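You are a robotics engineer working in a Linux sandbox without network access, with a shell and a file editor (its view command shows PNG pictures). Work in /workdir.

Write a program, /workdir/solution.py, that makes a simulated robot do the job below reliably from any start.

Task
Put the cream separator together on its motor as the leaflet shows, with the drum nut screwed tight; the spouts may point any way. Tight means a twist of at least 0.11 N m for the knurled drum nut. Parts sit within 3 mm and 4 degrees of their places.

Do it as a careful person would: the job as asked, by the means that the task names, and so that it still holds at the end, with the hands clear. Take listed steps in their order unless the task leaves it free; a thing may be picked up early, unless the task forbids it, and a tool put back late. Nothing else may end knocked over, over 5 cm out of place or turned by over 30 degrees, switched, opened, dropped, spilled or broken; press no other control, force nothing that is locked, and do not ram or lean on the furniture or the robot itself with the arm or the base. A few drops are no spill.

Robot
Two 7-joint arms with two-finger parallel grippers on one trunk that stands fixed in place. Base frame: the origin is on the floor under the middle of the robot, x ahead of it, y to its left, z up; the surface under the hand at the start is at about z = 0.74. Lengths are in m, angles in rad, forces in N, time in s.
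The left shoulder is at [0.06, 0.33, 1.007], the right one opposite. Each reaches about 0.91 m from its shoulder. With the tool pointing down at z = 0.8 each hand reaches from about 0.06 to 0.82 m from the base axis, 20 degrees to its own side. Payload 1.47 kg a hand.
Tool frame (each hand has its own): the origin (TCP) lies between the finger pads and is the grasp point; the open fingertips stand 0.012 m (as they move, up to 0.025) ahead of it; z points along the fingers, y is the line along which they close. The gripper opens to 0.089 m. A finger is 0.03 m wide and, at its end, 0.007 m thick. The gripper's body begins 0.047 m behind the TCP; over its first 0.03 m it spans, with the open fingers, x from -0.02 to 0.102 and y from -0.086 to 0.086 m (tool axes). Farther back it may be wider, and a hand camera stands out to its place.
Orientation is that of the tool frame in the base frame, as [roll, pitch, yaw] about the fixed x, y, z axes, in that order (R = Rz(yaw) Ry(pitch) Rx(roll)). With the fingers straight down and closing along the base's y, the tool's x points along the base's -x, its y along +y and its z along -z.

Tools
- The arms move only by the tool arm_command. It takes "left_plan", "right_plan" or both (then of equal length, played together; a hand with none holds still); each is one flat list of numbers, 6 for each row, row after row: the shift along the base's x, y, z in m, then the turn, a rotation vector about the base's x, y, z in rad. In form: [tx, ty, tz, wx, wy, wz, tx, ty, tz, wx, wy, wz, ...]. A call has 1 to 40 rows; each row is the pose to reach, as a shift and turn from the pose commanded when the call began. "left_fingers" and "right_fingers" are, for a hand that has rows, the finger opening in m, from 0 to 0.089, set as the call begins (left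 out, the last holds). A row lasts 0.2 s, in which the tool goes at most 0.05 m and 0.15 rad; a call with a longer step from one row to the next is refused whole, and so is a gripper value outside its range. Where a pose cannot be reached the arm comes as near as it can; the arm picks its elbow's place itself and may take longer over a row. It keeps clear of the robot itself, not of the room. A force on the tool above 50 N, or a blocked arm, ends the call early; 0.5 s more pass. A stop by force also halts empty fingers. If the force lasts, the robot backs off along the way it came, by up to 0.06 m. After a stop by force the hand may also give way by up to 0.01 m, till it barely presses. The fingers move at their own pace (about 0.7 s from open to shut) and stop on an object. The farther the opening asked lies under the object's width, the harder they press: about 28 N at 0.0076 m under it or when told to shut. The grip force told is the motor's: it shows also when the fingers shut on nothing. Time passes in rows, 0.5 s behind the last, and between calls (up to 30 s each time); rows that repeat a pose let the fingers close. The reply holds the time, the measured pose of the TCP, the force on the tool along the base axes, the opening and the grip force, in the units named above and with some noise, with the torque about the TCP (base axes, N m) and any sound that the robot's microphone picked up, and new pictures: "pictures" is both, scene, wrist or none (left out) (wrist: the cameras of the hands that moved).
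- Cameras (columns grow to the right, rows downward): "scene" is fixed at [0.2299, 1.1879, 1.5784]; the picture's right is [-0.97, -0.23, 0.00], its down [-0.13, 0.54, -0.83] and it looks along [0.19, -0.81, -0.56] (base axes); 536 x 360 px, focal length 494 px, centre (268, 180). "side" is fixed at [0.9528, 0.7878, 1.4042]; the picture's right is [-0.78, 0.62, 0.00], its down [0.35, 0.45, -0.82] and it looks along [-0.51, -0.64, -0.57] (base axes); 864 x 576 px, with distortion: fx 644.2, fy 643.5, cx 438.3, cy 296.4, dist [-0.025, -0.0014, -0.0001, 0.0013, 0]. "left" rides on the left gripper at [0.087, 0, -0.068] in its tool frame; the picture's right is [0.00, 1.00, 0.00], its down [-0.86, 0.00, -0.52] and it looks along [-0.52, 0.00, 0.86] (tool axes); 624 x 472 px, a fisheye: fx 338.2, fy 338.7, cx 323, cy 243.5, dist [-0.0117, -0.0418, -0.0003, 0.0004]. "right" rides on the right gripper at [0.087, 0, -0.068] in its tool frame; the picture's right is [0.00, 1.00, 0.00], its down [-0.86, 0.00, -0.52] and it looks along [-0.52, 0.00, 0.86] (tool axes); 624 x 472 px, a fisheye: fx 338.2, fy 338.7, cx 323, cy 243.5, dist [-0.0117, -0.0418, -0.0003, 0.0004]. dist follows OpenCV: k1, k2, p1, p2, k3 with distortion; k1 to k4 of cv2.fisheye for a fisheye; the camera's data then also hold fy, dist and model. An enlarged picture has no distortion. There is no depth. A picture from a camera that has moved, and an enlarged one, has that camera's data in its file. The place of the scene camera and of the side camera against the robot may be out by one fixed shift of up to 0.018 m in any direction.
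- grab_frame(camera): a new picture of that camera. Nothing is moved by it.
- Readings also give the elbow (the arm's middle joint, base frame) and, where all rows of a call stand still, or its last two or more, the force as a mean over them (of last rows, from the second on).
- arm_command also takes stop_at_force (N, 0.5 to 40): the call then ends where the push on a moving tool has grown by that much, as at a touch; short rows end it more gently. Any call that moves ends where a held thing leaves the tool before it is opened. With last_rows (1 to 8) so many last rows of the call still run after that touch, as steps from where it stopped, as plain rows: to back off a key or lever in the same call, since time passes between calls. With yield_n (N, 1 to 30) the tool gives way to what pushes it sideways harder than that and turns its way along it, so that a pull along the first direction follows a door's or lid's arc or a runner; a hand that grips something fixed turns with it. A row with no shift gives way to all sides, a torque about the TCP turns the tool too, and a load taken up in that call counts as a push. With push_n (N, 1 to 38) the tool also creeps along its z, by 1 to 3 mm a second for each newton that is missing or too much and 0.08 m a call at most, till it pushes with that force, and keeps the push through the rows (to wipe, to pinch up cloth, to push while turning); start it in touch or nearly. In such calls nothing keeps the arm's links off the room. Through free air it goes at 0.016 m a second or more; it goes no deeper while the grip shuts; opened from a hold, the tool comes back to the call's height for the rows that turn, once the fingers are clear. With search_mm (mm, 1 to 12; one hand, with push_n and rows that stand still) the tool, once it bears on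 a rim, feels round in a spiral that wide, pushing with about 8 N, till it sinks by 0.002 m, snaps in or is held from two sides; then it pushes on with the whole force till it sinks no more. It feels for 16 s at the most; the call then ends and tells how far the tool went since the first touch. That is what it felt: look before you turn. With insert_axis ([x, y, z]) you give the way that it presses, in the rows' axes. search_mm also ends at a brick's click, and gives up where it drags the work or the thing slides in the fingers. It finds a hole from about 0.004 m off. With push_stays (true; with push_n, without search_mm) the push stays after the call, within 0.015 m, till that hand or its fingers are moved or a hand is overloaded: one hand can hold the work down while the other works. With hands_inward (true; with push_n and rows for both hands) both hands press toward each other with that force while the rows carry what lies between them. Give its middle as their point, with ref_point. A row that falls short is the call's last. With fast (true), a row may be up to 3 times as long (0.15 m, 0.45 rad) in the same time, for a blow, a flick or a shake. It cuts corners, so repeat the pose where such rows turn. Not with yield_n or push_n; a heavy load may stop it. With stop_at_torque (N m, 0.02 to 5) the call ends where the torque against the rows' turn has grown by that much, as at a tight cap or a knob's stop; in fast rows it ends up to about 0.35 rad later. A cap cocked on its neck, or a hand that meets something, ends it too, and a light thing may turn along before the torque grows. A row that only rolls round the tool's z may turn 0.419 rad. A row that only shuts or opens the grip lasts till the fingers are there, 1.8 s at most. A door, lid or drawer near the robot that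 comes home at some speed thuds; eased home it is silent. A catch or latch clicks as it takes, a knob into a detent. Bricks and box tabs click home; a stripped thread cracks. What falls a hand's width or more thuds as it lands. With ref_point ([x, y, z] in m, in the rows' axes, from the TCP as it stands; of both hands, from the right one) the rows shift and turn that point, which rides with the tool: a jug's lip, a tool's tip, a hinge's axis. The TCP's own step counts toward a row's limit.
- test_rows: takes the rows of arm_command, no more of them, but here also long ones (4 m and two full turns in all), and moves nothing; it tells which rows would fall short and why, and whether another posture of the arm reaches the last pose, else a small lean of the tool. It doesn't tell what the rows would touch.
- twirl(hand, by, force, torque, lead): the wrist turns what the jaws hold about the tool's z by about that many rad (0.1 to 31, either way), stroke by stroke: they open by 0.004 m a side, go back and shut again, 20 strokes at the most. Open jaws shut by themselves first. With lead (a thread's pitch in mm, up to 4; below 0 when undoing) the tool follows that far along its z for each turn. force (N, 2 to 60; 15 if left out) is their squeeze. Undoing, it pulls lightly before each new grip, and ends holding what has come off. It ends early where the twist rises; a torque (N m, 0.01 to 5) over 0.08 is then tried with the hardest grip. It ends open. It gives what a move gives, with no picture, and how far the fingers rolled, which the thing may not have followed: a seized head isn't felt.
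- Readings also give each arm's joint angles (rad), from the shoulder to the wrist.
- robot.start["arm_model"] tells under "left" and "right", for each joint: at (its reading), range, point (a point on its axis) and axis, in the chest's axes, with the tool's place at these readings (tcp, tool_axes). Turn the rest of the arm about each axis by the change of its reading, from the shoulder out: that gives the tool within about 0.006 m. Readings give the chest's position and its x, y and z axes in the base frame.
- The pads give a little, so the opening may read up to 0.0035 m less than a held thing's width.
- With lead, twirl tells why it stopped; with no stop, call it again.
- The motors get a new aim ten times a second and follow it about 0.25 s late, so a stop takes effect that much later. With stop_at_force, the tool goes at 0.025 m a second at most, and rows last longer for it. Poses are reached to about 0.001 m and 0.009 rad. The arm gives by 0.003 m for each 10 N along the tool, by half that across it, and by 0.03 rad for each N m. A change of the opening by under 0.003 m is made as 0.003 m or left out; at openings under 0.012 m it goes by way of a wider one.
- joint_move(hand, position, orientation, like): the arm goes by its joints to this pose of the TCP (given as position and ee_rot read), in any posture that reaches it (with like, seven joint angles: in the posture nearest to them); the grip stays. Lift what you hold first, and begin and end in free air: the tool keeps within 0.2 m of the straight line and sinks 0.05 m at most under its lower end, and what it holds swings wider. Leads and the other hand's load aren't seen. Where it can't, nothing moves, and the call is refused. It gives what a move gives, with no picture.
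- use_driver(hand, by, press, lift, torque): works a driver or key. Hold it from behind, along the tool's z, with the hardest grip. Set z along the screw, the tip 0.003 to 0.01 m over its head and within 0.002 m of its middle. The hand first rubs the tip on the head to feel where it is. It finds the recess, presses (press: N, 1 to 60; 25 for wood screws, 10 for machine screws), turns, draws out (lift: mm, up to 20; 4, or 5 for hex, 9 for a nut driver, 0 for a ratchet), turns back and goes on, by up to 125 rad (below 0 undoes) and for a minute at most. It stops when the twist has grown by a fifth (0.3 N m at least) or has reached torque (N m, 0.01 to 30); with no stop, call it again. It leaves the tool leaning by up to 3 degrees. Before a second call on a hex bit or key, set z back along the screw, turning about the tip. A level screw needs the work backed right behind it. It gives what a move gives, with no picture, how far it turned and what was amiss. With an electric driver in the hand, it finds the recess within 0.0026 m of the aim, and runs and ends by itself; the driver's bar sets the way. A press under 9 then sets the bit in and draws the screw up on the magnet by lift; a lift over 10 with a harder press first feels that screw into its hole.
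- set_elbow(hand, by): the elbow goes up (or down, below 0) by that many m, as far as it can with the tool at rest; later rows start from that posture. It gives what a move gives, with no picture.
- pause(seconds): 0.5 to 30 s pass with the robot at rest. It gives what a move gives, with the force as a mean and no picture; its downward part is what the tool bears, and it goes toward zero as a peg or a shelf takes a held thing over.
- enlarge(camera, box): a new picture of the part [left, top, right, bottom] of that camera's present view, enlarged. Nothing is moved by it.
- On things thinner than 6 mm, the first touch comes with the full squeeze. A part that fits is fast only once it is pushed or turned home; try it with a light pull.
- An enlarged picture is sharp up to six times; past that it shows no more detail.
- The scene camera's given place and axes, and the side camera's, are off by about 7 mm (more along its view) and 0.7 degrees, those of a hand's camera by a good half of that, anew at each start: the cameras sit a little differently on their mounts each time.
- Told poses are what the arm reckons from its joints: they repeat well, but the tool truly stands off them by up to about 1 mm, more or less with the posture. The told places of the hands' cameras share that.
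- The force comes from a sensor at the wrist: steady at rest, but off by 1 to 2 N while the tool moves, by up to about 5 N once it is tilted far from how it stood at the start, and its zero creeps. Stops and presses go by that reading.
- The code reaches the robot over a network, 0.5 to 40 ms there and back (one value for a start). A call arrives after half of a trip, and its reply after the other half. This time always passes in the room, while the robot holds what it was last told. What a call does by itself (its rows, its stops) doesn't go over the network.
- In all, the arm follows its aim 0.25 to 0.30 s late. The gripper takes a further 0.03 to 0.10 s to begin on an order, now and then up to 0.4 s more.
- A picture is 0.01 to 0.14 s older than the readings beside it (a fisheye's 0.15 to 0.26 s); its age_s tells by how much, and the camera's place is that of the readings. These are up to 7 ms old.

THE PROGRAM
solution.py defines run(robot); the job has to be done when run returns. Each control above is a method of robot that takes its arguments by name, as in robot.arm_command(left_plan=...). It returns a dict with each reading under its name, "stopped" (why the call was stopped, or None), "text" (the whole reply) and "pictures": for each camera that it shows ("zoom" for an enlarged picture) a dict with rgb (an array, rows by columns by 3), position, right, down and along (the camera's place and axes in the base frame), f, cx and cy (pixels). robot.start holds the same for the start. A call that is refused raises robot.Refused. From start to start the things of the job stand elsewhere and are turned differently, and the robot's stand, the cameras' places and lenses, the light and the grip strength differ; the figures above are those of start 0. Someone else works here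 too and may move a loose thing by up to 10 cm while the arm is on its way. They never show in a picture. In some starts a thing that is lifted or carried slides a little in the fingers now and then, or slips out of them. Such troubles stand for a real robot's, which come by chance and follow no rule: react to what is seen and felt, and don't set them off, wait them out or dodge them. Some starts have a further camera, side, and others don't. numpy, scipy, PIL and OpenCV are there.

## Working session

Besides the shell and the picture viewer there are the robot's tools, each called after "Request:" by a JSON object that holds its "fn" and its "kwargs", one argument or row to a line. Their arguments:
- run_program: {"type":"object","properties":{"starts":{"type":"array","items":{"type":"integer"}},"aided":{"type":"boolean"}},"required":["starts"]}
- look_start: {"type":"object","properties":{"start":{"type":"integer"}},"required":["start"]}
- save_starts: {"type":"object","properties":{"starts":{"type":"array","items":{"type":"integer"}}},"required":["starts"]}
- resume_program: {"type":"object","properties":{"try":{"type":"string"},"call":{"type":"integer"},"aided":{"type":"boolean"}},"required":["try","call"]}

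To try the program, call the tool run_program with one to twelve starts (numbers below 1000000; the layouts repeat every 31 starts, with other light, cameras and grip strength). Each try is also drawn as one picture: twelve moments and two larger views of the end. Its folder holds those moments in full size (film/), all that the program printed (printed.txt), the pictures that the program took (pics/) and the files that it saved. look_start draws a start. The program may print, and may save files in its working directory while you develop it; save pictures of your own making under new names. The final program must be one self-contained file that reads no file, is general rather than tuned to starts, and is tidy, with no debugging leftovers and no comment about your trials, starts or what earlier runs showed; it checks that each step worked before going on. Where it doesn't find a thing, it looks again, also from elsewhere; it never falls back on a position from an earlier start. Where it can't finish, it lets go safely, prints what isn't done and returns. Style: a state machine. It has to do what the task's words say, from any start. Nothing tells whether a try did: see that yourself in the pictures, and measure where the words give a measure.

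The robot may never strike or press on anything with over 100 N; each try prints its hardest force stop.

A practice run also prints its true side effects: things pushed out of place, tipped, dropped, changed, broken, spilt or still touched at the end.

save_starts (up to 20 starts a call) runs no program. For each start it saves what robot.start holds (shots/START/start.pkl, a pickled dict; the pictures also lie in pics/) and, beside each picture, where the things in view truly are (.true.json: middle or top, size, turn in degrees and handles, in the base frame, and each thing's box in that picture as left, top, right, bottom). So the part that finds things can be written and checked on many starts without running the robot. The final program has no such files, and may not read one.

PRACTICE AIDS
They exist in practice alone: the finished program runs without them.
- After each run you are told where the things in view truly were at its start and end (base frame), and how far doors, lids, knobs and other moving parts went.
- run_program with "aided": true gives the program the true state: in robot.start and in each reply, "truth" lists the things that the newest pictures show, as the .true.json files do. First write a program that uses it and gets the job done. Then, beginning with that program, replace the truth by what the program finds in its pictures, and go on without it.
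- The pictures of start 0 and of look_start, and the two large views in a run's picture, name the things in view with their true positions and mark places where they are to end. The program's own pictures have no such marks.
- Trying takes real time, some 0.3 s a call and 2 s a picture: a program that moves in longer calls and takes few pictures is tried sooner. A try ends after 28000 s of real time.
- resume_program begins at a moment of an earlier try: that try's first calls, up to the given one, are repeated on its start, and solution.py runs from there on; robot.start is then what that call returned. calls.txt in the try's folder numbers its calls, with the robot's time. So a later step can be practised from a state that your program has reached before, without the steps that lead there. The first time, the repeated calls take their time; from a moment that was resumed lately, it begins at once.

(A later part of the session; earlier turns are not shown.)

```bash
cd /workdir && cat dev/p3_bench.py
```

```text
# ------------------------------------------------------------------ the table

def posts(body):
    """Upright cylinders (x, y, radius, top) that enclose a body and all under it."""
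    profile = body.shape.profile
    marks = np.vstack([np.linspace(a, b, int(np.linalg.norm(b - a) / 0.006) + 2)
                       for a, b in zip(profile, profile[1:])])
    if body.shape is MOTOR:
        marks = np.vstack([marks, BRACKETS])
    r, z = marks.T
    if body.tilt < 0.1:
        marks = marks[~((r[:, None] <= r) & (z[:, None] <= z) & ((r + z)[:, None] < r + z)).any(1)]
    middles = body.foot + np.outer(marks[:, 1], body.axis)
    out = np.c_[middles[:, :2], marks[:, 0] + MM, middles[:, 2] + marks[:, 0] * np.sin(body.tilt)]
    return np.vstack([out, *([x, y, 0.011, z + 0.011] for x, y, z in pipe_points(body))])


def pipe_points(body):
    if body.pipe is None:
        return np.zeros((0, 3))
    return body.at(PIPE_HEIGHT) + np.outer(np.linspace(0.065, body.shape.pipe - 0.005, 5), heading(body.pipe))


def find(views, shape):
    """A large thing that stands anywhere in front of the robot, or None."""
    corner, where = np.array([0.25, -0.42]), np.ones((9 * TILE, 14 * TILE), bool)
    scores = sweep(views, Body(shape, TABLE * UP), corner, where, [])
    body = Body(shape, [*corner + CELL * np.array(np.unravel_index(scores.argmax(), scores.shape)), TABLE])
    return body if scores.max() > SURE else None


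class Bench:
    """What stands on the table, and how far a hand stays clear of it."""
    AREA, TILES = np.array([0.30, 0.69]), (12, 23)
    SLOPE = np.radians(60)

    def __init__(self, motor):
        self.motor, self.stack, self.loose, self.mistakes = motor, [motor], [], []
        self.corner = motor.foot[:2] - self.AREA
        self.xs, self.ys = (c + CELL * np.arange(n * TILE) for c, n in zip(self.corner, self.TILES))
        self.table = np.ones((len(self.xs), len(self.ys)), bool)
        self.back, self.sides = np.full(len(self.ys), np.inf), (-np.inf, np.inf)
        self.enclosures = {}

    @property
    def bodies(self):
        return self.stack + self.loose

    @property
    def top(self):
        return max(body.at(body.shape.height)[2] for body in self.stack)

    def place_motor(self, foot):
        self.motor = self.stack[0] = Body(MOTOR, foot)

    def others(self, body):
        """The bodies that may hide some of this one."""
        return [other for other in self.bodies
                if other is not body and apart(other.foot, body.foot) < 0.25]

    def map_table(self, views):
        """Finds the bare table, its two ends, and what rises behind it."""
        cells = np.c_[grid(self.xs, self.ys), np.full(self.table.size, TABLE)]
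        table, other, covered = np.zeros((3, self.table.size), bool)
        for view in views:
            shown = view.sample(open_pixels(view), cells) > 0
            hidden = shown & (view.sample(view.cover(self.bodies), cells) > 0)
            colour = table_tint(view, self.motor.foot, (0.12, 0.15, 0.18, 0.21))
            alike = np.linalg.norm((view.tints(cells) - colour)[:, :2], axis=1) < 0.2
            table |= shown & ~hidden & alike
            other |= shown & ~hidden & ~alike
            covered |= hidden
        self.table = table.reshape(self.table.shape)
        blocked = ndimage.minimum_filter((~table & (other | ~covered)).reshape(self.table.shape), 19)
        blocked = ndimage.maximum_filter(blocked, 19)
        x, y = self.xs - self.motor.foot[0], self.ys - self.motor.foot[1]
        shut = blocked[np.abs(x) < 0.15].mean(0) > 0.8
        self.sides = (self.ys[shut & (y < 0)].max(initial=self.ys[0]),
                      self.ys[shut & (y > 0)].min(initial=self.ys[-1]))
        behind = np.logical_and.accumulate(blocked[::-1], 0)[::-1] & (x > 0.15)[:, None]
        self.back = ndimage.minimum_filter1d(np.where(behind, self.xs[:, None], self.xs[-1]).min(0), 31)

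    def survey(self, views, shapes):
        """Finds the loose things of these shapes, the large ones first."""
        self.loose = []
        self.map_table(views)
        for shape in sorted(set(shapes), key=lambda s: (s is BLOCK, -s.radius, s.name)):
            amid = ndimage.uniform_filter(self.table * 1.0, int((2 * shape.radius + 0.04) / CELL)) > 0.2
            scores = sweep(views, Body(shape, TABLE * UP), self.corner, amid, self.bodies)
            missing = shapes.count(shape)
            for _ in range(missing + 5):
                i, j = np.unravel_index(scores.argmax(), scores.shape)
                body = self.confirm(views, Body(shape, [self.xs[i], self.ys[j], TABLE]))
                near = shape.radius if body else shape.radius / 2
                scores[np.hypot(*np.ix_(self.xs - self.xs[i], self.ys - self.ys[j])) < near] = 0
                if body:
                    self.loose.append(body)
                    missing -= 1
                if not missing:
                    break
        self.map_table(views)

    def confirm(self, views, body):
        """The body as the picture that shows it best places it, or None."""
        others = self.others(body)
        if any(apart(body.foot, other.foot) < 0.8 * (body.shape.radius + other.shape.radius) for other in others) \
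                or any(m.shape is body.shape and apart(body.foot, m.foot) < 0.012 for m in self.mistakes):
            return None
        view = max(views, key=lambda v: rate(v, body, others)[1] ** 2 / v.pixel(body.foot))
        body = locate(view, body, 6 * MM, others)
        if body.score < SURE or not has_tint(view, body, others):
            return None
        if body.shape.pipe:
            body.pipe = max((pipe_bearing(v, body, others) for v in views), key=lambda p: p[1])[0]
        return body

    def as_known(self, view, around):
        """Whether the loose things near a point still stand where they were seen."""
        for body in self.loose:
            others = self.others(body)
            if apart(body.foot, around) < 0.25 and rate(view, body, others)[1] > 0.8 \
                    and locate(view, body, 6 * MM, others).score < 0.6 * body.score:
                return False
        return True

    def clearance(self, balls, without=()):
        """The least gap between the balls and the things, the table's ends and what is behind it."""
        for body in self.bodies:
            if body not in self.enclosures:
                self.enclosures[body] = posts(body)
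        cylinders = np.vstack([[0, 0, 0, -np.inf]] + [self.enclosures[b] for b in self.bodies if b not in without])
        x, y, z, radius, disc = balls.T[:, :, None]
        aside = np.hypot(x - cylinders[:, 0], y - cylinders[:, 1]) - cylinders[:, 2] - disc
        things = np.hypot(np.maximum(aside, 0), np.maximum(z - cylinders[:, 3], 0)) - radius
        ends = np.minimum(y - self.sides[0], self.sides[1] - y) - radius - disc
        behind = (np.interp(y, self.ys, self.back) - x - disc) * np.sin(self.SLOPE) \
            + (z - TABLE) * np.cos(self.SLOPE) - radius
        return min(things.min(), ends.min(), behind.min(), (z - TABLE - radius)[PADS:].min())


# ------------------------------------------------------------------ the leaflet's steps

@dataclass
class Step:
    """How a part is held and where it goes.  Given in mm; heights are those of
    its foot over the table."""
    shape: Shape
    seat: float         # its height when it is home
    meets: float        # its height where it first comes to a close fit
    guided: float       # its height under which it may be let go
    width: float        # its width between the pads
    gap: float          # the fingers' opening on the way down to it
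    tips: float         # height of the fingertips over its foot
    rise: float         # how much higher they stay for each unit of the hand's slant
    aside: float = 0    # how far off its axis it is held

    def __post_init__(self):
        for name in ("seat", "meets", "guided", "width", "gap", "tips", "rise", "aside"):
            setattr(self, name, getattr(self, name) * MM)

    def grip(self, body, phi, lean, side=0):
        """The tool's place and axes for holding the body."""
        axes = righting(UP, body.axis) @ attitude(phi, lean)
        along = 0 if self.aside else 8 * MM * np.clip(lean / 0.15, -1, 1)
        tips = body.at(self.tips + self.rise * abs(np.tan(lean)))
        return tips + axes @ [along, side * self.aside, -fingertip(self.width)], axes

    def hover(self, body):
        """How far over that grip the hand stops to look."""
        return max(TABLE + 0.095, body.at(body.shape.height)[2] + 0.025) - body.at(self.tips)[2]


STEPS = [
    Step(BASE, 64.2, 88, 69, 18.2, 42, 48, 0),
    Step(CONE, 74, 126, 80, 25.8, 44, 17.6, 3),
    Step(CONE, 84, 126, 90, 25.8, 44, 17.6, 3),
    Step(CONE, 94, 126, 100, 25.8, 44, 17.6, 3),
    Step(HOOD, 72, 92, 77, 31, 50, 49.4, 3),
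    Step(NUT, 139, 140, 140.5, 31, 50, 3, 6),
    Step(SKIM, 86, 92, 89.5, 5.2, 13, 14, 12, aside=56.4),
    Step(CREAM, 112, 118, 115.5, 5.2, 13, 14, 12, aside=56.4),
    Step(CHAMBER, 138, 144, 141.5, 72.4, 89, 15, 5),
    Step(FLOAT, 148, 169, 171, 57, 75, 5.5, 2),
    Step(HOPPER, 166, 172, 169.5, 21.4, 40, 12.5, 7),
    Step(PLUG, 176.7, 191, 189, 22, 40, 49, 0),
]
NUT_HOME = 129 * MM
NUT_PITCH_MM = 2.0
NUT_TORQUE = 0.22


# ------------------------------------------------------------------ planning

@dataclass
class Plan:
    """Which arm takes a part, how it leans, and where its camera is at both ends."""
    arm: Arm
    lean: float
    side: int
    pick: float
    place: float


class Planner:
    """Chooses poses and routes that the arms reach and that touch nothing."""
    LEANS = (0, 0.15, -0.15, 0.3, -0.3, 0.42, -0.42, 0.52, 0.62)

    def __init__(self, arms, bench):
        self.arms, self.bench = arms, bench

    def other(self, arm):
        return self.arms[1 - self.arms.index(arm)]

    def strain(self, arm, position, axes, opening, without=()):
        """How awkward a pose is; infinite where it will not do."""
        joints = arm.chain.solve(position, axes)
        if joints is None:
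            return np.inf
        room = self.bench.clearance(arm.chain.balls(joints, opening), without)
        if room < 3 * MM:
            return np.inf
        return 3 * max(0, 1 - room / 0.03) ** 2 + 2 * max(0, 1.1 - joints[3]) + 0.03 * joints[6] ** 2

    def options(self, arm, step, body, lean, side, lift, without):
        """The strain of holding the body, and of the pose above it, for each side of the camera."""
        out = []
        for phi in arm.chain.bearing(body.foot) + span(2.4, 0.3):
            position, axes = step.grip(body, phi, lean, side)
            strain = self.strain(arm, position, axes, step.gap, without)
            if side and body.pipe is not None and side * axes[:, 1] @ heading(body.pipe) > 0.7:
                continue
            if strain < np.inf:
                out.append((strain + self.strain(arm, position + lift * UP, axes, step.gap, without), phi))
        return [option for option in out if option[0] < np.inf]

    def pipe_strain(self, body, turned):
        """How much a spout's pipe, once on the motor, would be in the way."""
        if body.pipe is None:
            return 0
        pipe = body.pipe + turned
        end = self.bench.motor.foot + body.shape.pipe * heading(pipe)
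        near = min([apart(end, b.foot) - b.shape.radius for b in self.bench.loose
                    if b is not body and b.shape is not BLOCK], default=1)
        crossed = any(b.pipe is not None and abs(wrapped(b.pipe - pipe)) < 0.5 for b in self.bench.stack)
        return 3 * max(0, 1 - near / 0.11) + 2 * crossed

    def plan(self, step, body, failed):
        """The easiest way to take the body to its seat that is unlike those that failed."""
        bench, best, least = self.bench, None, np.inf
        seated = Body(step.shape, bench.motor.foot + UP * step.guided)
        lift = bench.top + 0.02 - seated.foot[2]
        for lean in self.LEANS:
            effort = 2 * abs(lean) + 4 * lean ** 2
            for arm, side in ((a, s) for a in self.arms for s in ((1, -1) if step.aside else (0,))):
                far = 0.5 * apart(arm.chain.shoulder, body.foot)
                if effort + far >= least or far > 0.45:
                    continue
                picks = self.options(arm, step, body, lean, side, step.hover(body), [body])
                places = self.options(arm, step, seated, lean, side, lift, bench.stack + [body]) if picks else []
                for (first, pick), (second, place) in itertools.product(picks, places):
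                    again = sum(p.arm is arm and p.side == side and abs(wrapped(p.pick - pick)) < 0.5 for p in failed)
                    cost = effort + far + first + second + again + self.pipe_strain(body, place - pick)
                    if cost < least:
                        best, least = Plan(arm, lean, side, pick, place), cost
        return best

    def upright(self, step, body):
        """The arm and the camera's side for a hand that comes straight down on the stack."""
        options = [(strain + apart(arm.chain.shoulder, body.foot), phi, arm) for arm in self.arms
                   for strain, phi in self.options(arm, step, body, 0, 0, 0.05, self.bench.stack)]
        if not options:
            raise Trouble("neither hand can come straight down on the motor")
        return min(options, key=lambda option: option[0])[:0:-1]

    def brakes(self, arm):
        """Poses in which the arm's shut fingers bear on the hood's shoulder from the
        side, under the sweep of the other hand; each with the way out from there."""
        options = []
        for bearing in arm.chain.bearing(arm.motor) + span(1.2, 0.2):
            for roll in (np.pi / 2, -np.pi / 2):
                axes = attitude(bearing, np.pi / 2 - 0.35) @ turn(roll * UP)
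                out = unit(UP - heading(bearing))
                touch = arm.motor - 0.028 * heading(bearing) + 0.109 * UP
                position = touch + 6.5 * MM * attitude(bearing, np.pi / 2 - 0.35)[:, 0] - fingertip(0) * axes[:, 2]
                strain = sum(self.strain(arm, position + back * out, axes, 0, self.bench.stack) for back in (0, 0.06))
                if strain < np.inf:
                    options.append((strain + 0.3 * abs(bearing - arm.chain.bearing(arm.motor)), position, axes, out))
        return [option[1:] for option in sorted(options, key=lambda option: option[0])]

    def within_reach(self, arm, position, axes):
        """The nearest place toward the arm's shoulder that it reaches, with its joint angles."""
        inward = -heading(arm.chain.bearing(position))
        for back in np.arange(10) * 0.02:
            joints = arm.chain.solve(position + back * inward, axes)
            if joints is not None and joints[3] > 0.9:
                return position + back * inward, axes, joints
        return None

    def route(self, arm, position, axes, load=None):
        """The lowest chain of poses that leads to this one with room to spare."""
        goal = position, axes, arm.chain.solve(position, axes)
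        if goal[2] is None:
            raise Trouble(f"the {arm.side} arm does not reach")
        best, least = None, np.inf
        for level in 0.85 + 0.035 * np.arange(10):
            stops = [self.within_reach(arm, np.r_[p[:2], level], a)
                     for p, a in ((arm.position, arm.axes), (position, axes)) if level > p[2] + 0.01]
            stops = [stop for stop in stops if stop is not None] + [goal]
            lack, room = self.lack_of_room(arm, [arm.joints] + [stop[2] for stop in stops], load)
            if lack <= 0:
                return stops
            if room > 2 * MM and lack < least:
                best, least = stops, lack
        if best is None:
            raise Trouble(f"the {arm.side} arm finds no clear way")
        return best

    def lack_of_room(self, arm, postures, load):
        """How far a path by the joints falls short of its margin, and its least clearance."""
        other = self.other(arm)
        beside = other.chain.balls(other.joints, other.opening)
        path = np.vstack([np.linspace(a, b, int(np.abs(b - a).max() / 0.07) + 4)
                          for a, b in zip(postures, postures[1:])])
        rooms, places = [], []
        for joints in path:
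            balls = arm.chain.balls(joints, arm.opening, load)
            gaps = np.linalg.norm(balls[:, None, :3] - beside[:, :3], axis=2) - beside[:, 3]
            rooms.append(min(self.bench.clearance(balls), (gaps.min(1) - balls[:, 3:].sum(1)).min()))
            places.append(balls[0, :3])
        rooms, places = np.array(rooms), np.array(places)
        margin = np.minimum(*(rooms[end] + 0.1 * np.linalg.norm(places - places[end], axis=1) for end in (0, -1)))
        lack = np.minimum(margin, 0.025) - 4 * MM - rooms
        return lack.max(), rooms[lack > 0].min(initial=np.inf)
```

```bash
cd /workdir && cat dev/p4_job.py dev/dbg.py
```

```text
# ------------------------------------------------------------------ the job

class Job:
    """The state machine.  Each state is a method that returns the next one:

    find_motor > calibrate > survey, then for each part approach > grip > carry
    > seat > (tighten | press) > check, and at last finish.  Trouble in any of
    them leads to recover, and from there back to survey or on to finish."""
    TRIES = 7
    # Places over the table (ahead of the motor, beside it, the hand's lean), round by round.
    LOOKOUTS = [((-0.13, 0.27, 0.2), (-0.03, 0.27, 0.65)),
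                ((-0.10, 0.36, 0.35), (0.0, 0.14, 0.5))]
    # Poses about the motor (ahead, beside, height, side of the camera, lean).
    SIGHTS = [(0, 0, 0.14, 1.8, 0), (0, 0.04, 0.15, 0, 0), (0, 0, 0.14, -1.8, 0),
              (-0.02, -0.05, 0.26, -0.9, 0.25), (-0.02, 0, 0.25, 0.9, 0.25)]

    def __init__(self, robot):
        self.link = Link(robot)
        self.arms = [Arm(self.link, side) for side in ("left", "right")]
        self.steps = list(STEPS)
        self.bench = self.planner = None
        self.plan = self.part = self.held = None
        self.troubles, self.failed = 0, []
        self.offset = np.zeros(3)

    @property
    def step(self):
        return self.steps[0]

    @property
    def arm(self):
        return self.plan.arm

    def run(self):
        state = self.find_motor
        while state:
            try:
                state = state()
            except Trouble as trouble:
                print(f"{state.__name__}: {trouble}")
                self.troubles += 1
                state = self.recover if self.troubles <= 2 * self.TRIES else None
        if self.steps:
            print("Not done:", ", ".join(step.shape.name for step in self.steps))

    # ---- moves that the states share

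    def travel(self, arm, position, axes):
        for stop in self.planner.route(arm, position, axes, self.load(arm)):
            stopped = arm.jump(*stop)
            if stopped:
                raise Trouble(stopped)

    def load(self, arm):
        """The held part as discs in the tool frame."""
        if self.held is None or arm is not self.arm:
            return None
        body = self.held_body()
        discs = [[*body.foot, 0, body.shape.radius], *([*p, 0.011, 0] for p in pipe_points(body))]
        discs = np.array(discs)
        discs[:, :3] = (discs[:, :3] - arm.position) @ arm.axes
        return discs

    def park(self, arm):
        place = arm.chain.shoulder + [0.3, 0, 0.05]
        if np.linalg.norm(arm.position - place) > 0.01:
            self.travel(arm, place, attitude(0))

    def hold(self, body):
        """Notes how the body sits in the hand."""
        arm = self.arm
        pipe = None if body.pipe is None else heading(body.pipe) @ arm.axes
        self.held = (body.foot - arm.position) @ arm.axes, body.axis @ arm.axes, pipe

    def held_body(self):
        foot, axis, pipe = self.held
        axes = self.arm.axes
        if pipe is not None:
            pipe = np.arctan2(*(axes @ pipe)[1::-1])
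        return Body(self.step.shape, self.arm.position + axes @ foot, axes @ axis, pipe=pipe)

    def holding(self):
        return self.held is not None and abs(self.arm.opening - self.step.width) < 3.5 * MM

    def measure_held(self):
        """Looks how the part sits in the fingers now."""
        arm, body = self.arm, self.held_body()
        if not self.holding():
            raise Trouble(f"the {body.shape.name} has left the fingers")
        view = arm.zoom(body.rings(), 6 * MM)
        x, y, z = arm.axes.T
        zero, pivot = np.zeros(3), arm.position + z * (fingertip(arm.opening) - 4 * MM)
        fits = [fit(view, body, np.array([[*x * slide, *zero], [*z * slide, *zero], [*zero, *y * swing],
                                          [*y * MM, *zero], [*zero, *x * 0.03]]), pivot)
                for slide, swing in ((2 * MM, 0.05), (9 * MM, 0.25))]
        body = max(fits, key=lambda found: found.score)
        if body.score < SURE:
            raise Trouble(f"the {body.shape.name} is not seen in the fingers")
        self.hold(body)

    def upright_pose(self, foot, phi=None):
        """The tool's pose at which the held part stands upright with its foot there."""
        axes = righting(self.held_body().axis) @ self.arm.axes
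        if phi is not None:
            axes = turn((phi - camera_side(axes)) * UP) @ axes
        return foot - axes @ self.held[0], axes

    def let_go(self, lift):
        arm, step = self.arm, self.step
        arm.fingers(step.width + (7.3 * MM if step.aside else 13 * MM))
        self.held = None
        arm.slide(arm.position + lift * UP)

    def on_axis(self, arm, height):
        """The point of the stack's axis at this height, as the arm reckons it."""
        return arm.motor + self.offset + height * UP

    def inspect(self, arm, height):
        """The step's part as it is seen on the stack."""
        body = Body(self.step.shape, self.on_axis(arm, height))
        view = arm.zoom(body.rings(), 6 * MM)
        fits = [locate(view, body.moved(higher * UP), reach, self.hiders(), rise=higher + 2 * MM, lean=lean)
                for reach, higher, lean in ((2.5 * MM, 0, 0.03), (5 * MM, 5 * MM, 0.15))]
        return max(fits, key=lambda found: found.score)

    def hiders(self):
        """The parts of the stack into which the step's part sinks."""
        return [body for body in self.bench.stack if body.shape.height + body.foot[2] > TABLE + self.step.seat + 8 * MM]

    # ---- states

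    def find_motor(self):
        views = [arm.view(arm.lens) for arm in self.arms]
        motor = find(views, MOTOR)
        for arm, side in zip(self.arms, (1, -1)):
            if motor is None:
                position, axes = arm.chain.shoulder + [0.36, -0.08 * side, 0.08], attitude(0, 0.4)
                arm.jump(position, axes, arm.chain.solve(position, axes))
                motor = find([arm.look()], MOTOR)
        if motor is None:
            print("The motor was not found.")
            return None
        self.bench = Bench(motor)
        self.planner = Planner(self.arms, self.bench)
        return self.calibrate

    def calibrate(self):
        bench = self.bench
        for arm in self.arms:
            self.park(arm)
        for arm in self.arms:
            views = []
            for ahead, beside, height, phi, lean in self.SIGHTS if arm.motor is None else []:
                bearing = arm.chain.bearing(bench.motor.foot)
                place = bench.motor.foot + turn(bearing * UP) @ [ahead, beside, height]
                self.travel(arm, *self.planner.within_reach(arm, place, attitude(bearing + phi, lean))[:2])
                views.append(arm.zoom(Body(MOTOR, bench.motor.foot).rings()[24 * 6:], 14 * MM))
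            if views:
                self.park(arm)
                result = calibrate(views, bench.motor)
                if result is None:
                    raise Trouble(f"the {arm.side} camera does not make out the motor")
                arm.mount, arm.motor = result
        bench.place_motor(sum(arm.motor for arm in self.arms) / 2)
        return self.survey

    def survey(self):
        bench, views = self.bench, []
        shapes = [step.shape for step in self.steps]
        for lookouts in self.LOOKOUTS:
            for arm, side in zip(self.arms, (1, -1)):
                for ahead, beside, lean in lookouts:
                    place = bench.motor.foot + [ahead, side * beside, 0.33]
                    place[0] = max(place[0], arm.chain.shoulder[0] + 0.32)
                    self.travel(arm, *self.planner.within_reach(arm, place, attitude(0, lean))[:2])
                    views.append(arm.look())
            bench.survey(views, shapes + [BLOCK])
            if len([body for body in bench.loose if body.shape is not BLOCK]) == len(shapes):
                break
        return self.approach

    def approach(self):
        """Takes a hand over the next part and makes sure of its place."""
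        bench, step = self.bench, self.step
        bodies = [body for body in bench.loose if body.shape is step.shape]
        if not bodies:
            raise Trouble(f"the {step.shape.name} was not found")
        body = min(bodies, key=lambda body: apart(body.foot, bench.motor.foot))
        plan = self.planner.plan(step, body, self.failed)
        if plan is None:
            raise Trouble(f"there is no way to take the {step.shape.name}")
        self.plan, arm = plan, plan.arm
        self.park(self.planner.other(arm))
        position, axes = step.grip(body, plan.pick, plan.lean, plan.side)
        arm.fingers(step.gap)
        self.travel(arm, position + step.hover(body) * UP, axes)
        if not bench.as_known(arm.look(), body.foot):
            raise Trouble("something is no longer where it was seen")
        found = locate(arm.zoom(body.rings(), 10 * MM), body, 9 * MM, bench.others(body), lean=0.02)
        if found.score < SURE:
            bench.mistakes.append(body)
            raise Trouble(f"the {step.shape.name} is not under the hand")
        bench.loose.remove(body)
        self.part = found if found.tilt > 0.025 else Body(found.shape, found.at(step.tips) - step.tips * UP,
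                                                          pipe=found.pipe)
        return self.grip

    def grip(self):
        arm, step, plan, body = self.arm, self.step, self.plan, self.part
        self.failed.append(plan)
        position, axes = step.grip(body, plan.pick, plan.lean, plan.side)
        arm.slide(position + (step.hover(body) - 0.015) * UP, axes)
        if arm.slide(position, axes, step=0.005, stop_at_force=4) and arm.position[2] > position[2] + 1.5 * MM:
            raise Trouble(f"the fingers met something on the way down to the {step.shape.name}")
        arm.fingers(0)
        self.hold(body)
        if not self.holding():
            self.held = None
            raise Trouble(f"the fingers missed the {step.shape.name}")
        stopped = arm.slide(position + step.hover(body) * UP, step=0.02)
        if stopped:
            raise Trouble(stopped)
        return self.carry

    def carry(self):
        above = self.on_axis(self.arm, self.bench.top + 0.018 - TABLE)
        self.travel(self.arm, *self.upright_pose(above, self.plan.place))
        return self.seat

    def seat(self):
        """Lowers the part onto the stack by touch, and lets go once it is guided."""
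        arm, step = self.arm, self.step
        clear = self.bench.top + 0.010 - TABLE
        for _ in range(3):
            self.measure_held()
            arm.slide(*self.upright_pose(self.on_axis(arm, clear)))
            position, axes = self.upright_pose(self.on_axis(arm, step.meets + 4 * MM))
            if not arm.slide(position, axes, step=0.004, stop_at_force=4):
                arm.slide(position - (step.meets + 6 * MM - step.seat) * UP, axes, step=MM, stop_at_force=4)
            if self.holding() and self.held_body().foot[2] > TABLE + step.guided:
                arm.rows(np.zeros((4, 6)), push_n=6, search_mm=3, insert_axis=[0, 0, -1])
            if not self.holding() or self.held_body().foot[2] < TABLE + step.guided:
                self.part = self.held_body()
                self.let_go(min(clear - step.guided, 0.03) + 0.015)
                return {NUT: self.tighten, PLUG: self.press}.get(step.shape, self.check)
            arm.slide(arm.position + (TABLE + clear - self.held_body().foot[2]) * UP)
        raise Trouble(f"the {step.shape.name} does not go onto its seat")

    def tighten(self):
        """One hand brakes the drum while the other screws the nut down."""
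        step = self.step
        arm, phi = self.planner.upright(step, self.part)
        brake = self.planner.other(arm)
        self.plan = Plan(arm, 0, 0, phi, phi)
        self.park(arm)
        brakes = self.planner.brakes(brake)
        if not brakes:
            raise Trouble("there is no room to hold the drum")
        touch, axes, out = brakes[0]
        brake.fingers(0)
        self.travel(brake, touch + 0.06 * out, axes)
        brake.slide(touch + 0.012 * out)
        idle = brake.force()
        brake.slide(touch - 0.008 * out, step=MM, stop_at_force=3)
        for _ in range(8):
            if (brake.force() - idle) @ out < 11:
                brake.rows([*-1.5 * MM * out, 0, 0, 0])
        arm.fingers(step.gap)
        position, axes = step.grip(Body(NUT, self.on_axis(arm, step.seat)), phi, 0)
        self.travel(arm, position + 0.05 * UP, axes)
        arm.slide(position, axes, step=0.005, stop_at_force=4)
        tight = False
        for _ in range(6):
            tight = "torque" in (arm.twirl(12, NUT_TORQUE, NUT_PITCH_MM) or "")
            if tight:
                break
            arm.slide(np.r_[position[:2], arm.position[2]], righting(-arm.axes[:, 2]) @ arm.axes)
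        arm.slide(np.r_[position[:2], position[2] + 0.045])
        brake.slide(touch + 0.06 * out)
        if not tight:
            raise Trouble("the nut did not come tight")
        return self.check

    def press(self):
        """Pushes the plug home from above with shut fingers."""
        step = self.step
        arm, phi = self.planner.upright(step, self.part)
        head = self.on_axis(arm, step.seat + PLUG.height + fingertip(0))
        self.plan = Plan(arm, 0, 0, phi, phi)
        self.bench.loose.append(self.part)
        self.park(self.planner.other(arm))
        self.travel(arm, head + 0.04 * UP, attitude(phi))
        self.bench.loose.remove(self.part)
        arm.fingers(0)
        arm.slide(head, attitude(phi), step=0.0015, stop_at_force=3)
        for force in (20, 30, 38, 38):
            if arm.position[2] > head[2] + 0.5 * MM:
                arm.rows(np.zeros((10, 6)), push_n=force)
        arm.slide(head + 0.03 * UP)
        arm.fingers(step.gap)
        return self.check

    def check(self):
        """Looks whether the part sits where it belongs, and goes on to the next."""
        arm, step = self.arm, self.step
        home = NUT_HOME if step.shape is NUT else step.seat
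        body = self.inspect(arm, home)
        error = body.foot - arm.motor - home * UP
        if body.score < SURE:
            raise Trouble(f"the {step.shape.name} is not seen on the motor")
        if abs(error[2]) > 2 * MM or np.hypot(*error[:2]) > 2.6 * MM or body.tilt > 0.05:
            raise Trouble(f"the {step.shape.name} does not sit right")
        self.bench.stack.append(Body(step.shape, self.bench.motor.foot + home * UP, pipe=self.part.pipe))
        if step.shape in (SKIM, CREAM, CHAMBER, HOPPER):
            self.offset = 0.7 * np.r_[error[:2], 0]
        self.steps.pop(0)
        self.troubles, self.failed = 0, []
        return self.approach if self.steps else self.finish

    def recover(self):
        """Frees the hand: a part that is still held goes back on the table."""
        if self.holding():
            self.put_back()
        elif self.plan:
            self.held = None
            self.arm.fingers(self.step.gap)
            if self.arm.position[2] < TABLE + 0.12:
                self.arm.slide(np.r_[self.arm.position[:2], TABLE + 0.125])
        if self.troubles > self.TRIES:
            return self.finish
        return self.survey if all(arm.motor is not None for arm in self.arms) else self.calibrate

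    def put_back(self):
        arm, spot = self.arm, self.part.foot
        self.travel(arm, *self.upright_pose(spot + self.step.hover(self.part) * UP, self.plan.pick))
        arm.slide(*self.upright_pose(spot + 0.012 * UP), step=0.005, stop_at_force=4)
        arm.slide(*self.upright_pose(spot - 2 * MM * UP), step=MM, stop_at_force=3)
        self.let_go(self.step.hover(self.part))

    def finish(self):
        for arm in self.arms:
            self.park(arm)
        return None


def run(robot):
    Job(robot).run()


# ---- development only
import pickle, time as _time
np.set_printoptions(precision=2, suppress=True, linewidth=200)
_NAMES={'drum base':BASE,'drum cone':CONE,'drum hood':HOOD,'skim milk spout':SKIM,'cream spout':CREAM,'float chamber':CHAMBER,'float':FLOAT,'milk hopper':HOPPER,'hopper plug':PLUG,'knurled drum nut':NUT,'round block':BLOCK}
_G={'log':[],'n':0}
def _truth(job,shape,near):
    o=[]
    for t in job.link.readings.get('truth',[]):
        if _NAMES.get(t['name']) is shape:
            c=np.array(t['centre'])
            if shape.pipe and t['tilt']<10: c=c-heading(np.radians(t['yaw']))*(shape.pipe-0.058)/2
            o.append((np.linalg.norm(c-near),'true %s foot %.0f tilt %s yaw %s'%((c[:2]*1e3).round(1),t['foot_top_z'][0]*1e3,t['tilt'],t['yaw'])))
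    return min(o)[1] if o else ''
def _b(b): return '%s %s tilt %.1f sc %.2f%s'%(b.shape.name,(b.foot*1e3).round(1),np.degrees(b.tilt),b.score,'' if b.pipe is None else ' pipe %.0f'%np.degrees(wrapped(b.pipe)))
def _wrap(cls,name,after):
    f=getattr(cls,name)
    def g(self,*a,**k):
        r=f(self,*a,**k); after(self,r,*a,**k); return r
    g.__name__=name; setattr(cls,name,g)
def _call(self,r,control,**k):
    _G['n']+=1
    s=r['stopped']
    if s and 'as much as was asked' not in s: print('   [%d %s stopped: %s]'%(_G['n'],control,s[:150]))
    extra=[l for l in r['text'].split('\n') if not l.startswith(('left','right','chest','time','stopped'))] if control in('arm_command','joint_move','twirl','pause') else []
    if extra: print('   [%d %s %s]'%(_G['n'],control,extra))
_wrap(Link,'call',_call)
def _view(self,r,pic):
    if 'along' in pic and pic['rgb'] is not self.lens['rgb']:
        _G['log'].append(dict(n=_G['n'],hand=self.side,pic={k:(v if k!='rgb' else cv2.imencode('.png',v)[1]) for k,v in pic.items()},p=self.position,R=self.axes,opening=self.opening,mount=self.mount,truth=self.link.readings.get('truth'),state=_G.get('state')))
_wrap(Arm,'view',_view)
def _state(name):
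    f=getattr(Job,name)
    def g(self):
        _G['state']=(name,self.step.shape.name if self.steps else '')
        if name not in('grip','carry','check'): print('== %s %s call %d t %.0f cpu %.0f'%(*_G['state'],_G['n'],self.link.readings['time'],_time.process_time()))
        return f(self)
    g.__name__=name; setattr(Job,name,g)
for _n in ('find_motor','calibrate','survey','approach','grip','carry','seat','tighten','press','check','recover','finish'): _state(_n)
_wrap(Job,'calibrate',lambda s,r:[print('  ',a.side,a.mount*1e3,a.motor*1e3) for a in s.arms])
_wrap(Job,'survey',lambda s,r:([print('  ',_b(b),_truth(s,b.shape,b.foot)) for b in s.bench.loose],print('   sides',np.array(s.bench.sides)-s.bench.motor.foot[1],'back',(s.bench.back-s.bench.motor.foot[0])[::40])))
_wrap(Planner,'plan',lambda s,p,*a:p and print('   plan',p.arm.side,'lean',p.lean,'side',p.side,'phi %.1f %.1f'%(p.pick,p.place)))
_wrap(Job,'approach',lambda s,r:print('   found',_b(s.part),_truth(s,s.part.shape,s.part.foot)))
def _mh(self):
    b=self.held_body(); _mh0(self); c=self.held_body(); print('   held',_b(c),'slid(tool)',(c.foot-b.foot)@self.arm.axes*1e3,'open %.1f'%(self.arm.opening*1e3),_truth(self,c.shape,c.foot))
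_mh0=Job.measure_held; Job.measure_held=_mh
def _lg(self,lift): print('   let go at',_b(self.held_body()),'seat %.0f'%((TABLE+self.step.seat)*1e3)); _lg0(self,lift)
_lg0=Job.let_go; Job.let_go=_lg
_wrap(Job,'inspect',lambda s,b,arm,h:print('   seen',_b(b),'err',(b.foot-arm.motor-h*UP)*1e3,_truth(s,b.shape,b.foot)))
def run(robot):
    job=Job(robot)
    try: job.run()
    finally:
        print('END t %.0f cpu %.0f'%(job.link.readings['time'],_time.process_time())); pickle.dump(_G['log'],open('log.pkl','wb'))
```

View /workdir/start0/pics/000_side.png

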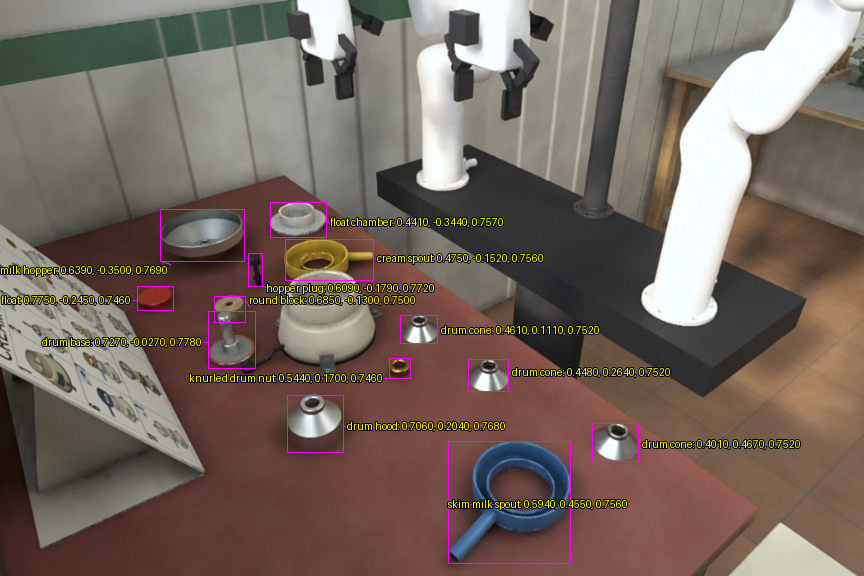

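```bash
cd /workdir && cat dev/t_plan.py tl.py mont.py; cat shots/0/pics/000_side.true.json | head -c 2500
```

```text
import sys,time; sys.path.insert(0,'/workdir')
from sol import *; from tl import *
NAMES={'drum base':BASE,'drum cone':CONE,'drum hood':HOOD,'skim milk spout':SKIM,'cream spout':CREAM,'float chamber':CHAMBER,'float':FLOAT,'milk hopper':HOPPER,'hopper plug':PLUG,'knurled drum nut':NUT,'round block':BLOCK}
def tbodies(T):
    o=[]
    for t in T:
        if t['name'] not in NAMES: continue
        c=np.array(t['centre'][:2]); b=Body(NAMES[t['name']],[0,0,t['foot_top_z'][0]])
        if 'spout' in t['name']:
            a=np.radians(t['yaw']); c=c-np.array([np.cos(a),np.sin(a)])*(t['size'][0]-0.117)/2; b.pipe=a
        b.foot[:2]=c; o.append(b)
    return o
class R:
    def __init__(s,n): s.start=start(n)
def setq(arm,q):
    p,A,_,_=arm.chain.forward(q); r=arm.link.readings; r[arm.side+'_position']=p; r[arm.side+'_ee_rot']=Rotation.from_matrix(A).as_euler('xyz'); r[arm.side+'_joint angles']=q
LEGS=[0]
def jump(s,p,A,q): LEGS[0]+=1; setq(s,q)
Arm.jump=jump
def setup(n):
    j=Job(R(n)); m=find([a.view(a.lens) for a in j.arms],MOTOR); f=np.r_[np.round((m.foot[:2]-[0.035,0.025])/0.05)*0.05+[0.035,0.025],TABLE]
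    j.bench=B=Bench(Body(MOTOR,f)); j.planner=Planner(j.arms,B); B.loose=tbodies(truth(n)); B.sides=(f[1]-0.61,f[1]+0.63); B.back[:]=f[0]+0.42; B.back[np.abs(B.ys-f[1])<0.33]=f[0]+0.245
    for a in j.arms: a.motor=f
    return j
if __name__=='__main__':
  for n in map(int,sys.argv[1:]):
    j=setup(n); B=j.bench; f=B.motor.foot; t0=time.time(); o=[]
    for a in j.arms: j.park(a)
    for st in STEPS:
      try:
        j.steps=[st]; b=min([x for x in B.loose if x.shape is st.shape],key=lambda x:apart(x.foot,f)); p=j.plan=j.planner.plan(st,b,[]); LEGS[0]=0
        if p is None: raise Trouble('no plan')
        a=p.arm; j.park(j.planner.other(a)); pos,ax=st.grip(b,p.pick,p.lean,p.side); a.link.readings[a.side+'_opening']=st.gap; LEGS[0]=0
        j.travel(a,pos+st.hover(b)*UP,ax); room=B.clearance(a.chain.balls(a.chain.solve(pos,ax),st.gap),[b]); B.loose.remove(b); j.hold(b.moved(st.hover(b)*UP)); j.carry(); hb=j.held_body(); j.held=None
        o.append('%s:%s%g/%d%s'%(st.shape.name.split()[-1][:4],a.side[0],p.lean,LEGS[0],'(%.0f)'%(room*1e3) if room<0.02 else ''))
        if st.shape in (NUT,PLUG):
            a,phi=j.planner.upright(st,Body(st.shape,f+st.guided*UP)); o.append('U'+a.side[0])
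            if st.shape is NUT:
                j.park(a); br=j.planner.other(a); bs=j.planner.brakes(br); br.link.readings[br.side+'_opening']=0; t,ax,out=bs[0]; j.travel(br,t+0.06*out,ax); setq(br,br.chain.solve(t,ax))
                pos,ax=st.grip(Body(NUT,f+st.seat*UP),phi,0); j.travel(a,pos+0.05*UP,ax); o.append('B%d %s'%(len(bs),br.joints[3:6].round(1))); setq(br,br.chain.solve(t+0.06*out,br.axes))
        B.stack.append(Body(st.shape,f+(NUT_HOME if st.shape is NUT else st.seat)*UP,pipe=hb.pipe))
      except (Trouble,IndexError) as e:
        o.append('**%s %r**'%(st.shape.name,e)); j.held=None
        if b in B.loose: B.loose.remove(b)
    print(n,f[:2].round(3),' '.join(o),'%.0fs'%(time.time()-t0),flush=True)
import json,glob,pickle,numpy as np
def truth(s):
    th={}
    for f in sorted(glob.glob(f'shots/{s}/pics/*.true.json')):
        for t in json.load(open(f))['things']:
            th[(t['name'],tuple(t['centre']))]=t
    return list(th.values())
def start(s): return pickle.load(open(f'shots/{s}/start.pkl','rb'))
import sys,glob
from PIL import Image, ImageDraw
def mont(files,out,cols=3,size=520,rot=0):
    ims=[Image.open(f) if isinstance(f,str) else Image.fromarray(f) for f in files]
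    h=int(size*ims[0].size[1]/ims[0].size[0])
    rows=(len(ims)+cols-1)//cols
    W=Image.new('RGB',(size*cols,h*rows))
    for i,im in enumerate(ims):
        im=im.rotate(rot); im.thumbnail((size,h)) if im.size[0]>size else None
        if im.size[0]<size: im=im.resize((size,int(size*im.size[1]/im.size[0])),Image.BICUBIC)
        ImageDraw.Draw(im).text((4,4),files[i].split('/')[-1] if isinstance(files[i],str) else str(i),fill=(255,255,0))
        W.paste(im,(size*(i%cols),h*(i//cols)))
    W.save(out)
if __name__=='__main__':
    mont(sys.argv[4:],sys.argv[1],int(sys.argv[2]),int(sys.argv[3]))
{"time_s": 0.0, "things": [{"name": "drum base", "centre": [0.727, -0.027, 0.778], "size": [0.072, 0.072, 0.076], "yaw": -53.0, "tilt": 0, "foot_top_z": [0.74, 0.815], "box": [208, 311, 255, 368]}, {"name": "drum cone", "centre": [0.448, 0.264, 0.752], "size": [0.061, 0.061, 0.024], "yaw": -35.0, "tilt": 0, "foot_top_z": [0.74, 0.764], "box": [468, 359, 508, 391]}, {"name": "drum cone", "centre": [0.461, 0.111, 0.752], "size": [0.061, 0.061, 0.024], "yaw": 16.0, "tilt": 0, "foot_top_z": [0.74, 0.764], "box": [400, 315, 437, 343]}, {"name": "drum cone", "centre": [0.401, 0.467, 0.752], "size": [0.061, 0.061, 0.024], "yaw": 80.0, "tilt": 0, "foot_top_z": [0.74, 0.764], "box": [592, 423, 638, 461]}, {"name": "drum hood", "centre": [0.706, 0.204, 0.768], "size": [0.071, 0.071, 0.057], "yaw": 34.0, "tilt": 0, "foot_top_z": [0.74, 0.797], "box": [287, 395, 343, 452]}, {"name": "skim milk spout", "centre": [0.594, 0.455, 0.756], "size": [0.184, 0.117, 0.032], "yaw": 10.0, "tilt": 0, "foot_top_z": [0.74, 0.772], "box": [448, 441, 570, 563]}, {"name": "cream spout", "centre": [0.475, -0.152, 0.756], "size": [0.165, 0.117, 0.032], "yaw": 159.0, "tilt": 0, "foot_top_z": [0.74, 0.772], "box":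 [285, 239, 373, 280]}, {"name": "float chamber", "centre": [0.441, -0.344, 0.757], "size": [0.116, 0.116, 0.034], "yaw": -83.0, "tilt": 0, "foot_top_z": [0.74, 0.774], "box": [270, 202, 326, 237]}, {"name": "float", "centre": [0.775, -0.245, 0.746], "size": [0.057, 0.057, 0.013], "yaw": -176.0, "tilt": 0, "foot_top_z": [0.74, 0.753], "box": [137, 286, 173, 310]}, {"name": "milk hopper", "centre": [0.639, -0.35, 0.769], "size": [0.15, 0.15, 0.058], "yaw": -85.0, "tilt": 0, "foot_top_z": [0.74, 0.798], "box": [160, 209, 244, 261]}, {"name": "hopper plug", "centre": [0.609, -0.179, 0.772], "size": [0.022, 0.022, 0.064], "yaw": -76.0, "tilt": 0, "foot_top_z": [0.74, 0.804], "box": [248, 253, 262, 286]}, {"name": "knurled drum nut", "centre": [0.544, 0.17, 0.746], "size": [0.032, 0.03, 0.013], "yaw": 122.0, "tilt": 0, "foot_top_z": [0.74, 0.753], "box": [389, 358, 410, 378]}, {"name": "round block", "centre": [0.685, -0.13, 0.75], "size": [0.048, 0.048, 0.02], "yaw": -90.0, "tilt": 0, "foot_top_z": [0.74, 0.76], "box": [214, 296, 245, 322]}]}
```

Request:
{"fn": "run_program", "kwargs": {
  "starts": [0],
  "aided": true
}}

```text
start 0: the program ran to its end; ended at 842 s after 496 calls; force stops 0; side effects: none; picture: runs/012_start0/film.png
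truly, at the start (base frame, m): drum base middle [0.727, -0.027, 0.778], turned -53.0 degrees; drum cone middle [0.448, 0.264, 0.752], turned -35.0 degrees; drum cone middle [0.461, 0.111, 0.752], turned 16.0 degrees; drum cone middle [0.401, 0.467, 0.752], turned 80.0 degrees; drum hood middle [0.706, 0.204, 0.768], turned 34.0 degrees; skim milk spout middle [0.594, 0.455, 0.756], turned 10.0 degrees; cream spout middle [0.475, -0.152, 0.756], turned 159.0 degrees; float chamber middle [0.441, -0.344, 0.757], turned -83.0 degrees; float middle [0.775, -0.245, 0.746], turned -176.0 degrees; milk hopper middle [0.639, -0.35, 0.769], turned -85.0 degrees; hopper plug middle [0.609, -0.179, 0.772], turned -76.0 degrees; knurled drum nut middle [0.544, 0.17, 0.746], turned 122.0 degrees; round block middle [0.685, -0.13, 0.75], turned -90.0 degrees
truly, at the end (base frame, m): drum base middle [0.586, 0.025, 0.842], turned -65.0 degrees; drum cone middle [0.586, 0.026, 0.836], turned -77.0 degrees; drum cone middle [0.586, 0.026, 0.826], turned -3.0 degrees; drum cone middle [0.586, 0.025, 0.846], turned 7.0 degrees; drum hood middle [0.586, 0.025, 0.84], turned -5.0 degrees; skim milk spout middle [0.613, 0.008, 0.842], turned -32.0 degrees; cream spout middle [0.561, 0.028, 0.868], turned 172.0 degrees; float chamber middle [0.584, 0.024, 0.895], turned -46.0 degrees; float middle [0.583, 0.024, 0.894], turned -165.0 degrees; milk hopper middle [0.583, 0.023, 0.935], turned -49.0 degrees; hopper plug middle [0.583, 0.023, 0.949], turned -57.0 degrees; knurled drum nut middle [0.586, 0.025, 0.875], turned -23.0 degrees
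foot 740 tilt 0 yaw -90.0
   sides [-0.62  0.62] back [0.15 0.15 0.42 0.42 0.26 0.26 0.26 0.26 0.27 0.42 0.42 0.42 0.42 0.15]
== approach hopper plug call 417 t 739 cpu 66
   plan left lean -0.15 side 0 phi -0.3 -2.0
approach: something is no longer where it was seen
== recover hopper plug call 422 t 748 cpu 66
== survey hopper plug call 423 t 750 cpu 66
   hopper plug [343.7 236.8 740. ] tilt 0.0 sc 0.56 true [583.  23.] foot 916 tilt 1 yaw -57.0
   round block [ 687.4 -128.8  740. ] tilt 0.0 sc 0.81 true [ 685. -130.] foot 740 tilt 0 yaw -90.0
   sides [-0.62  0.62] back [0.15 0.15 0.42 0.42 0.26 0.26 0.26 0.26 0.27 0.42 0.42 0.42 0.42 0.15]
== approach hopper plug call 435 t 762 cpu 70
   plan left lean -0.15 side 0 phi -0.3 -2.0
approach: something is no longer where it was seen
== recover hopper plug call 440 t 771 cpu 70
== survey hopper plug call 441 t 773 cpu 70
   hopper plug [342.5 236.5 740. ] tilt 0.0 sc 0.60 true [583.  23.] foot 916 tilt 1 yaw -57.0
   round block [ 687.4 -128.4  740. ] tilt 0.0 sc 0.80 true [ 685. -130.] foot 740 tilt 0 yaw -90.0
   sides [-0.62  0.62] back [0.15 0.15 0.42 0.42 0.26 0.26 0.26 0.26 0.27 0.42 0.42 0.42 0.42 0.15]
== approach hopper plug call 453 t 785 cpu 74
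   plan left lean -0.15 side 0 phi -0.3 -2.0
approach: something is no longer where it was seen
== recover hopper plug call 458 t 795 cpu 74
== survey hopper plug call 459 t 796 cpu 74
   hopper plug [342.8 236.4 740. ] tilt 0.0 sc 0.56 true [583.  23.] foot 916 tilt 1 yaw -57.0
   round block [ 687.3 -128.3  740. ] tilt 0.0 sc 0.79 true [ 685. -130.] foot 740 tilt 0 yaw -90.0
   sides [-0.62  0.62] back [0.15 0.15 0.42 0.42 0.26 0.26 0.26 0.26 0.27 0.42 0.42 0.42 0.42 0.15]
== approach hopper plug call 471 t 808 cpu 78
   plan left lean -0.15 side 0 phi -0.3 -2.0
approach: something is no longer where it was seen
== recover hopper plug call 476 t 818 cpu 78
== survey hopper plug call 477 t 820 cpu 78
   hopper plug [342.4 236.6 740. ] tilt 0.0 sc 0.62 true [583.  23.] foot 916 tilt 1 yaw -57.0
   round block [ 687.4 -128.1  740. ] tilt 0.0 sc 0.82 true [ 685. -130.] foot 740 tilt 0 yaw -90.0
   sides [-0.62  0.62] back [0.15 0.15 0.42 0.42 0.26 0.26 0.26 0.26 0.27 0.42 0.42 0.42 0.42 0.15]
== approach hopper plug call 489 t 831 cpu 82
   plan left lean -0.15 side 0 phi -0.3 -2.0
approach: something is no longer where it was seen
== recover hopper plug call 494 t 840 cpu 82
== finish hopper plug call 495 t 841 cpu 82
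Not done: hopper plug
END t 842 cpu 82
```

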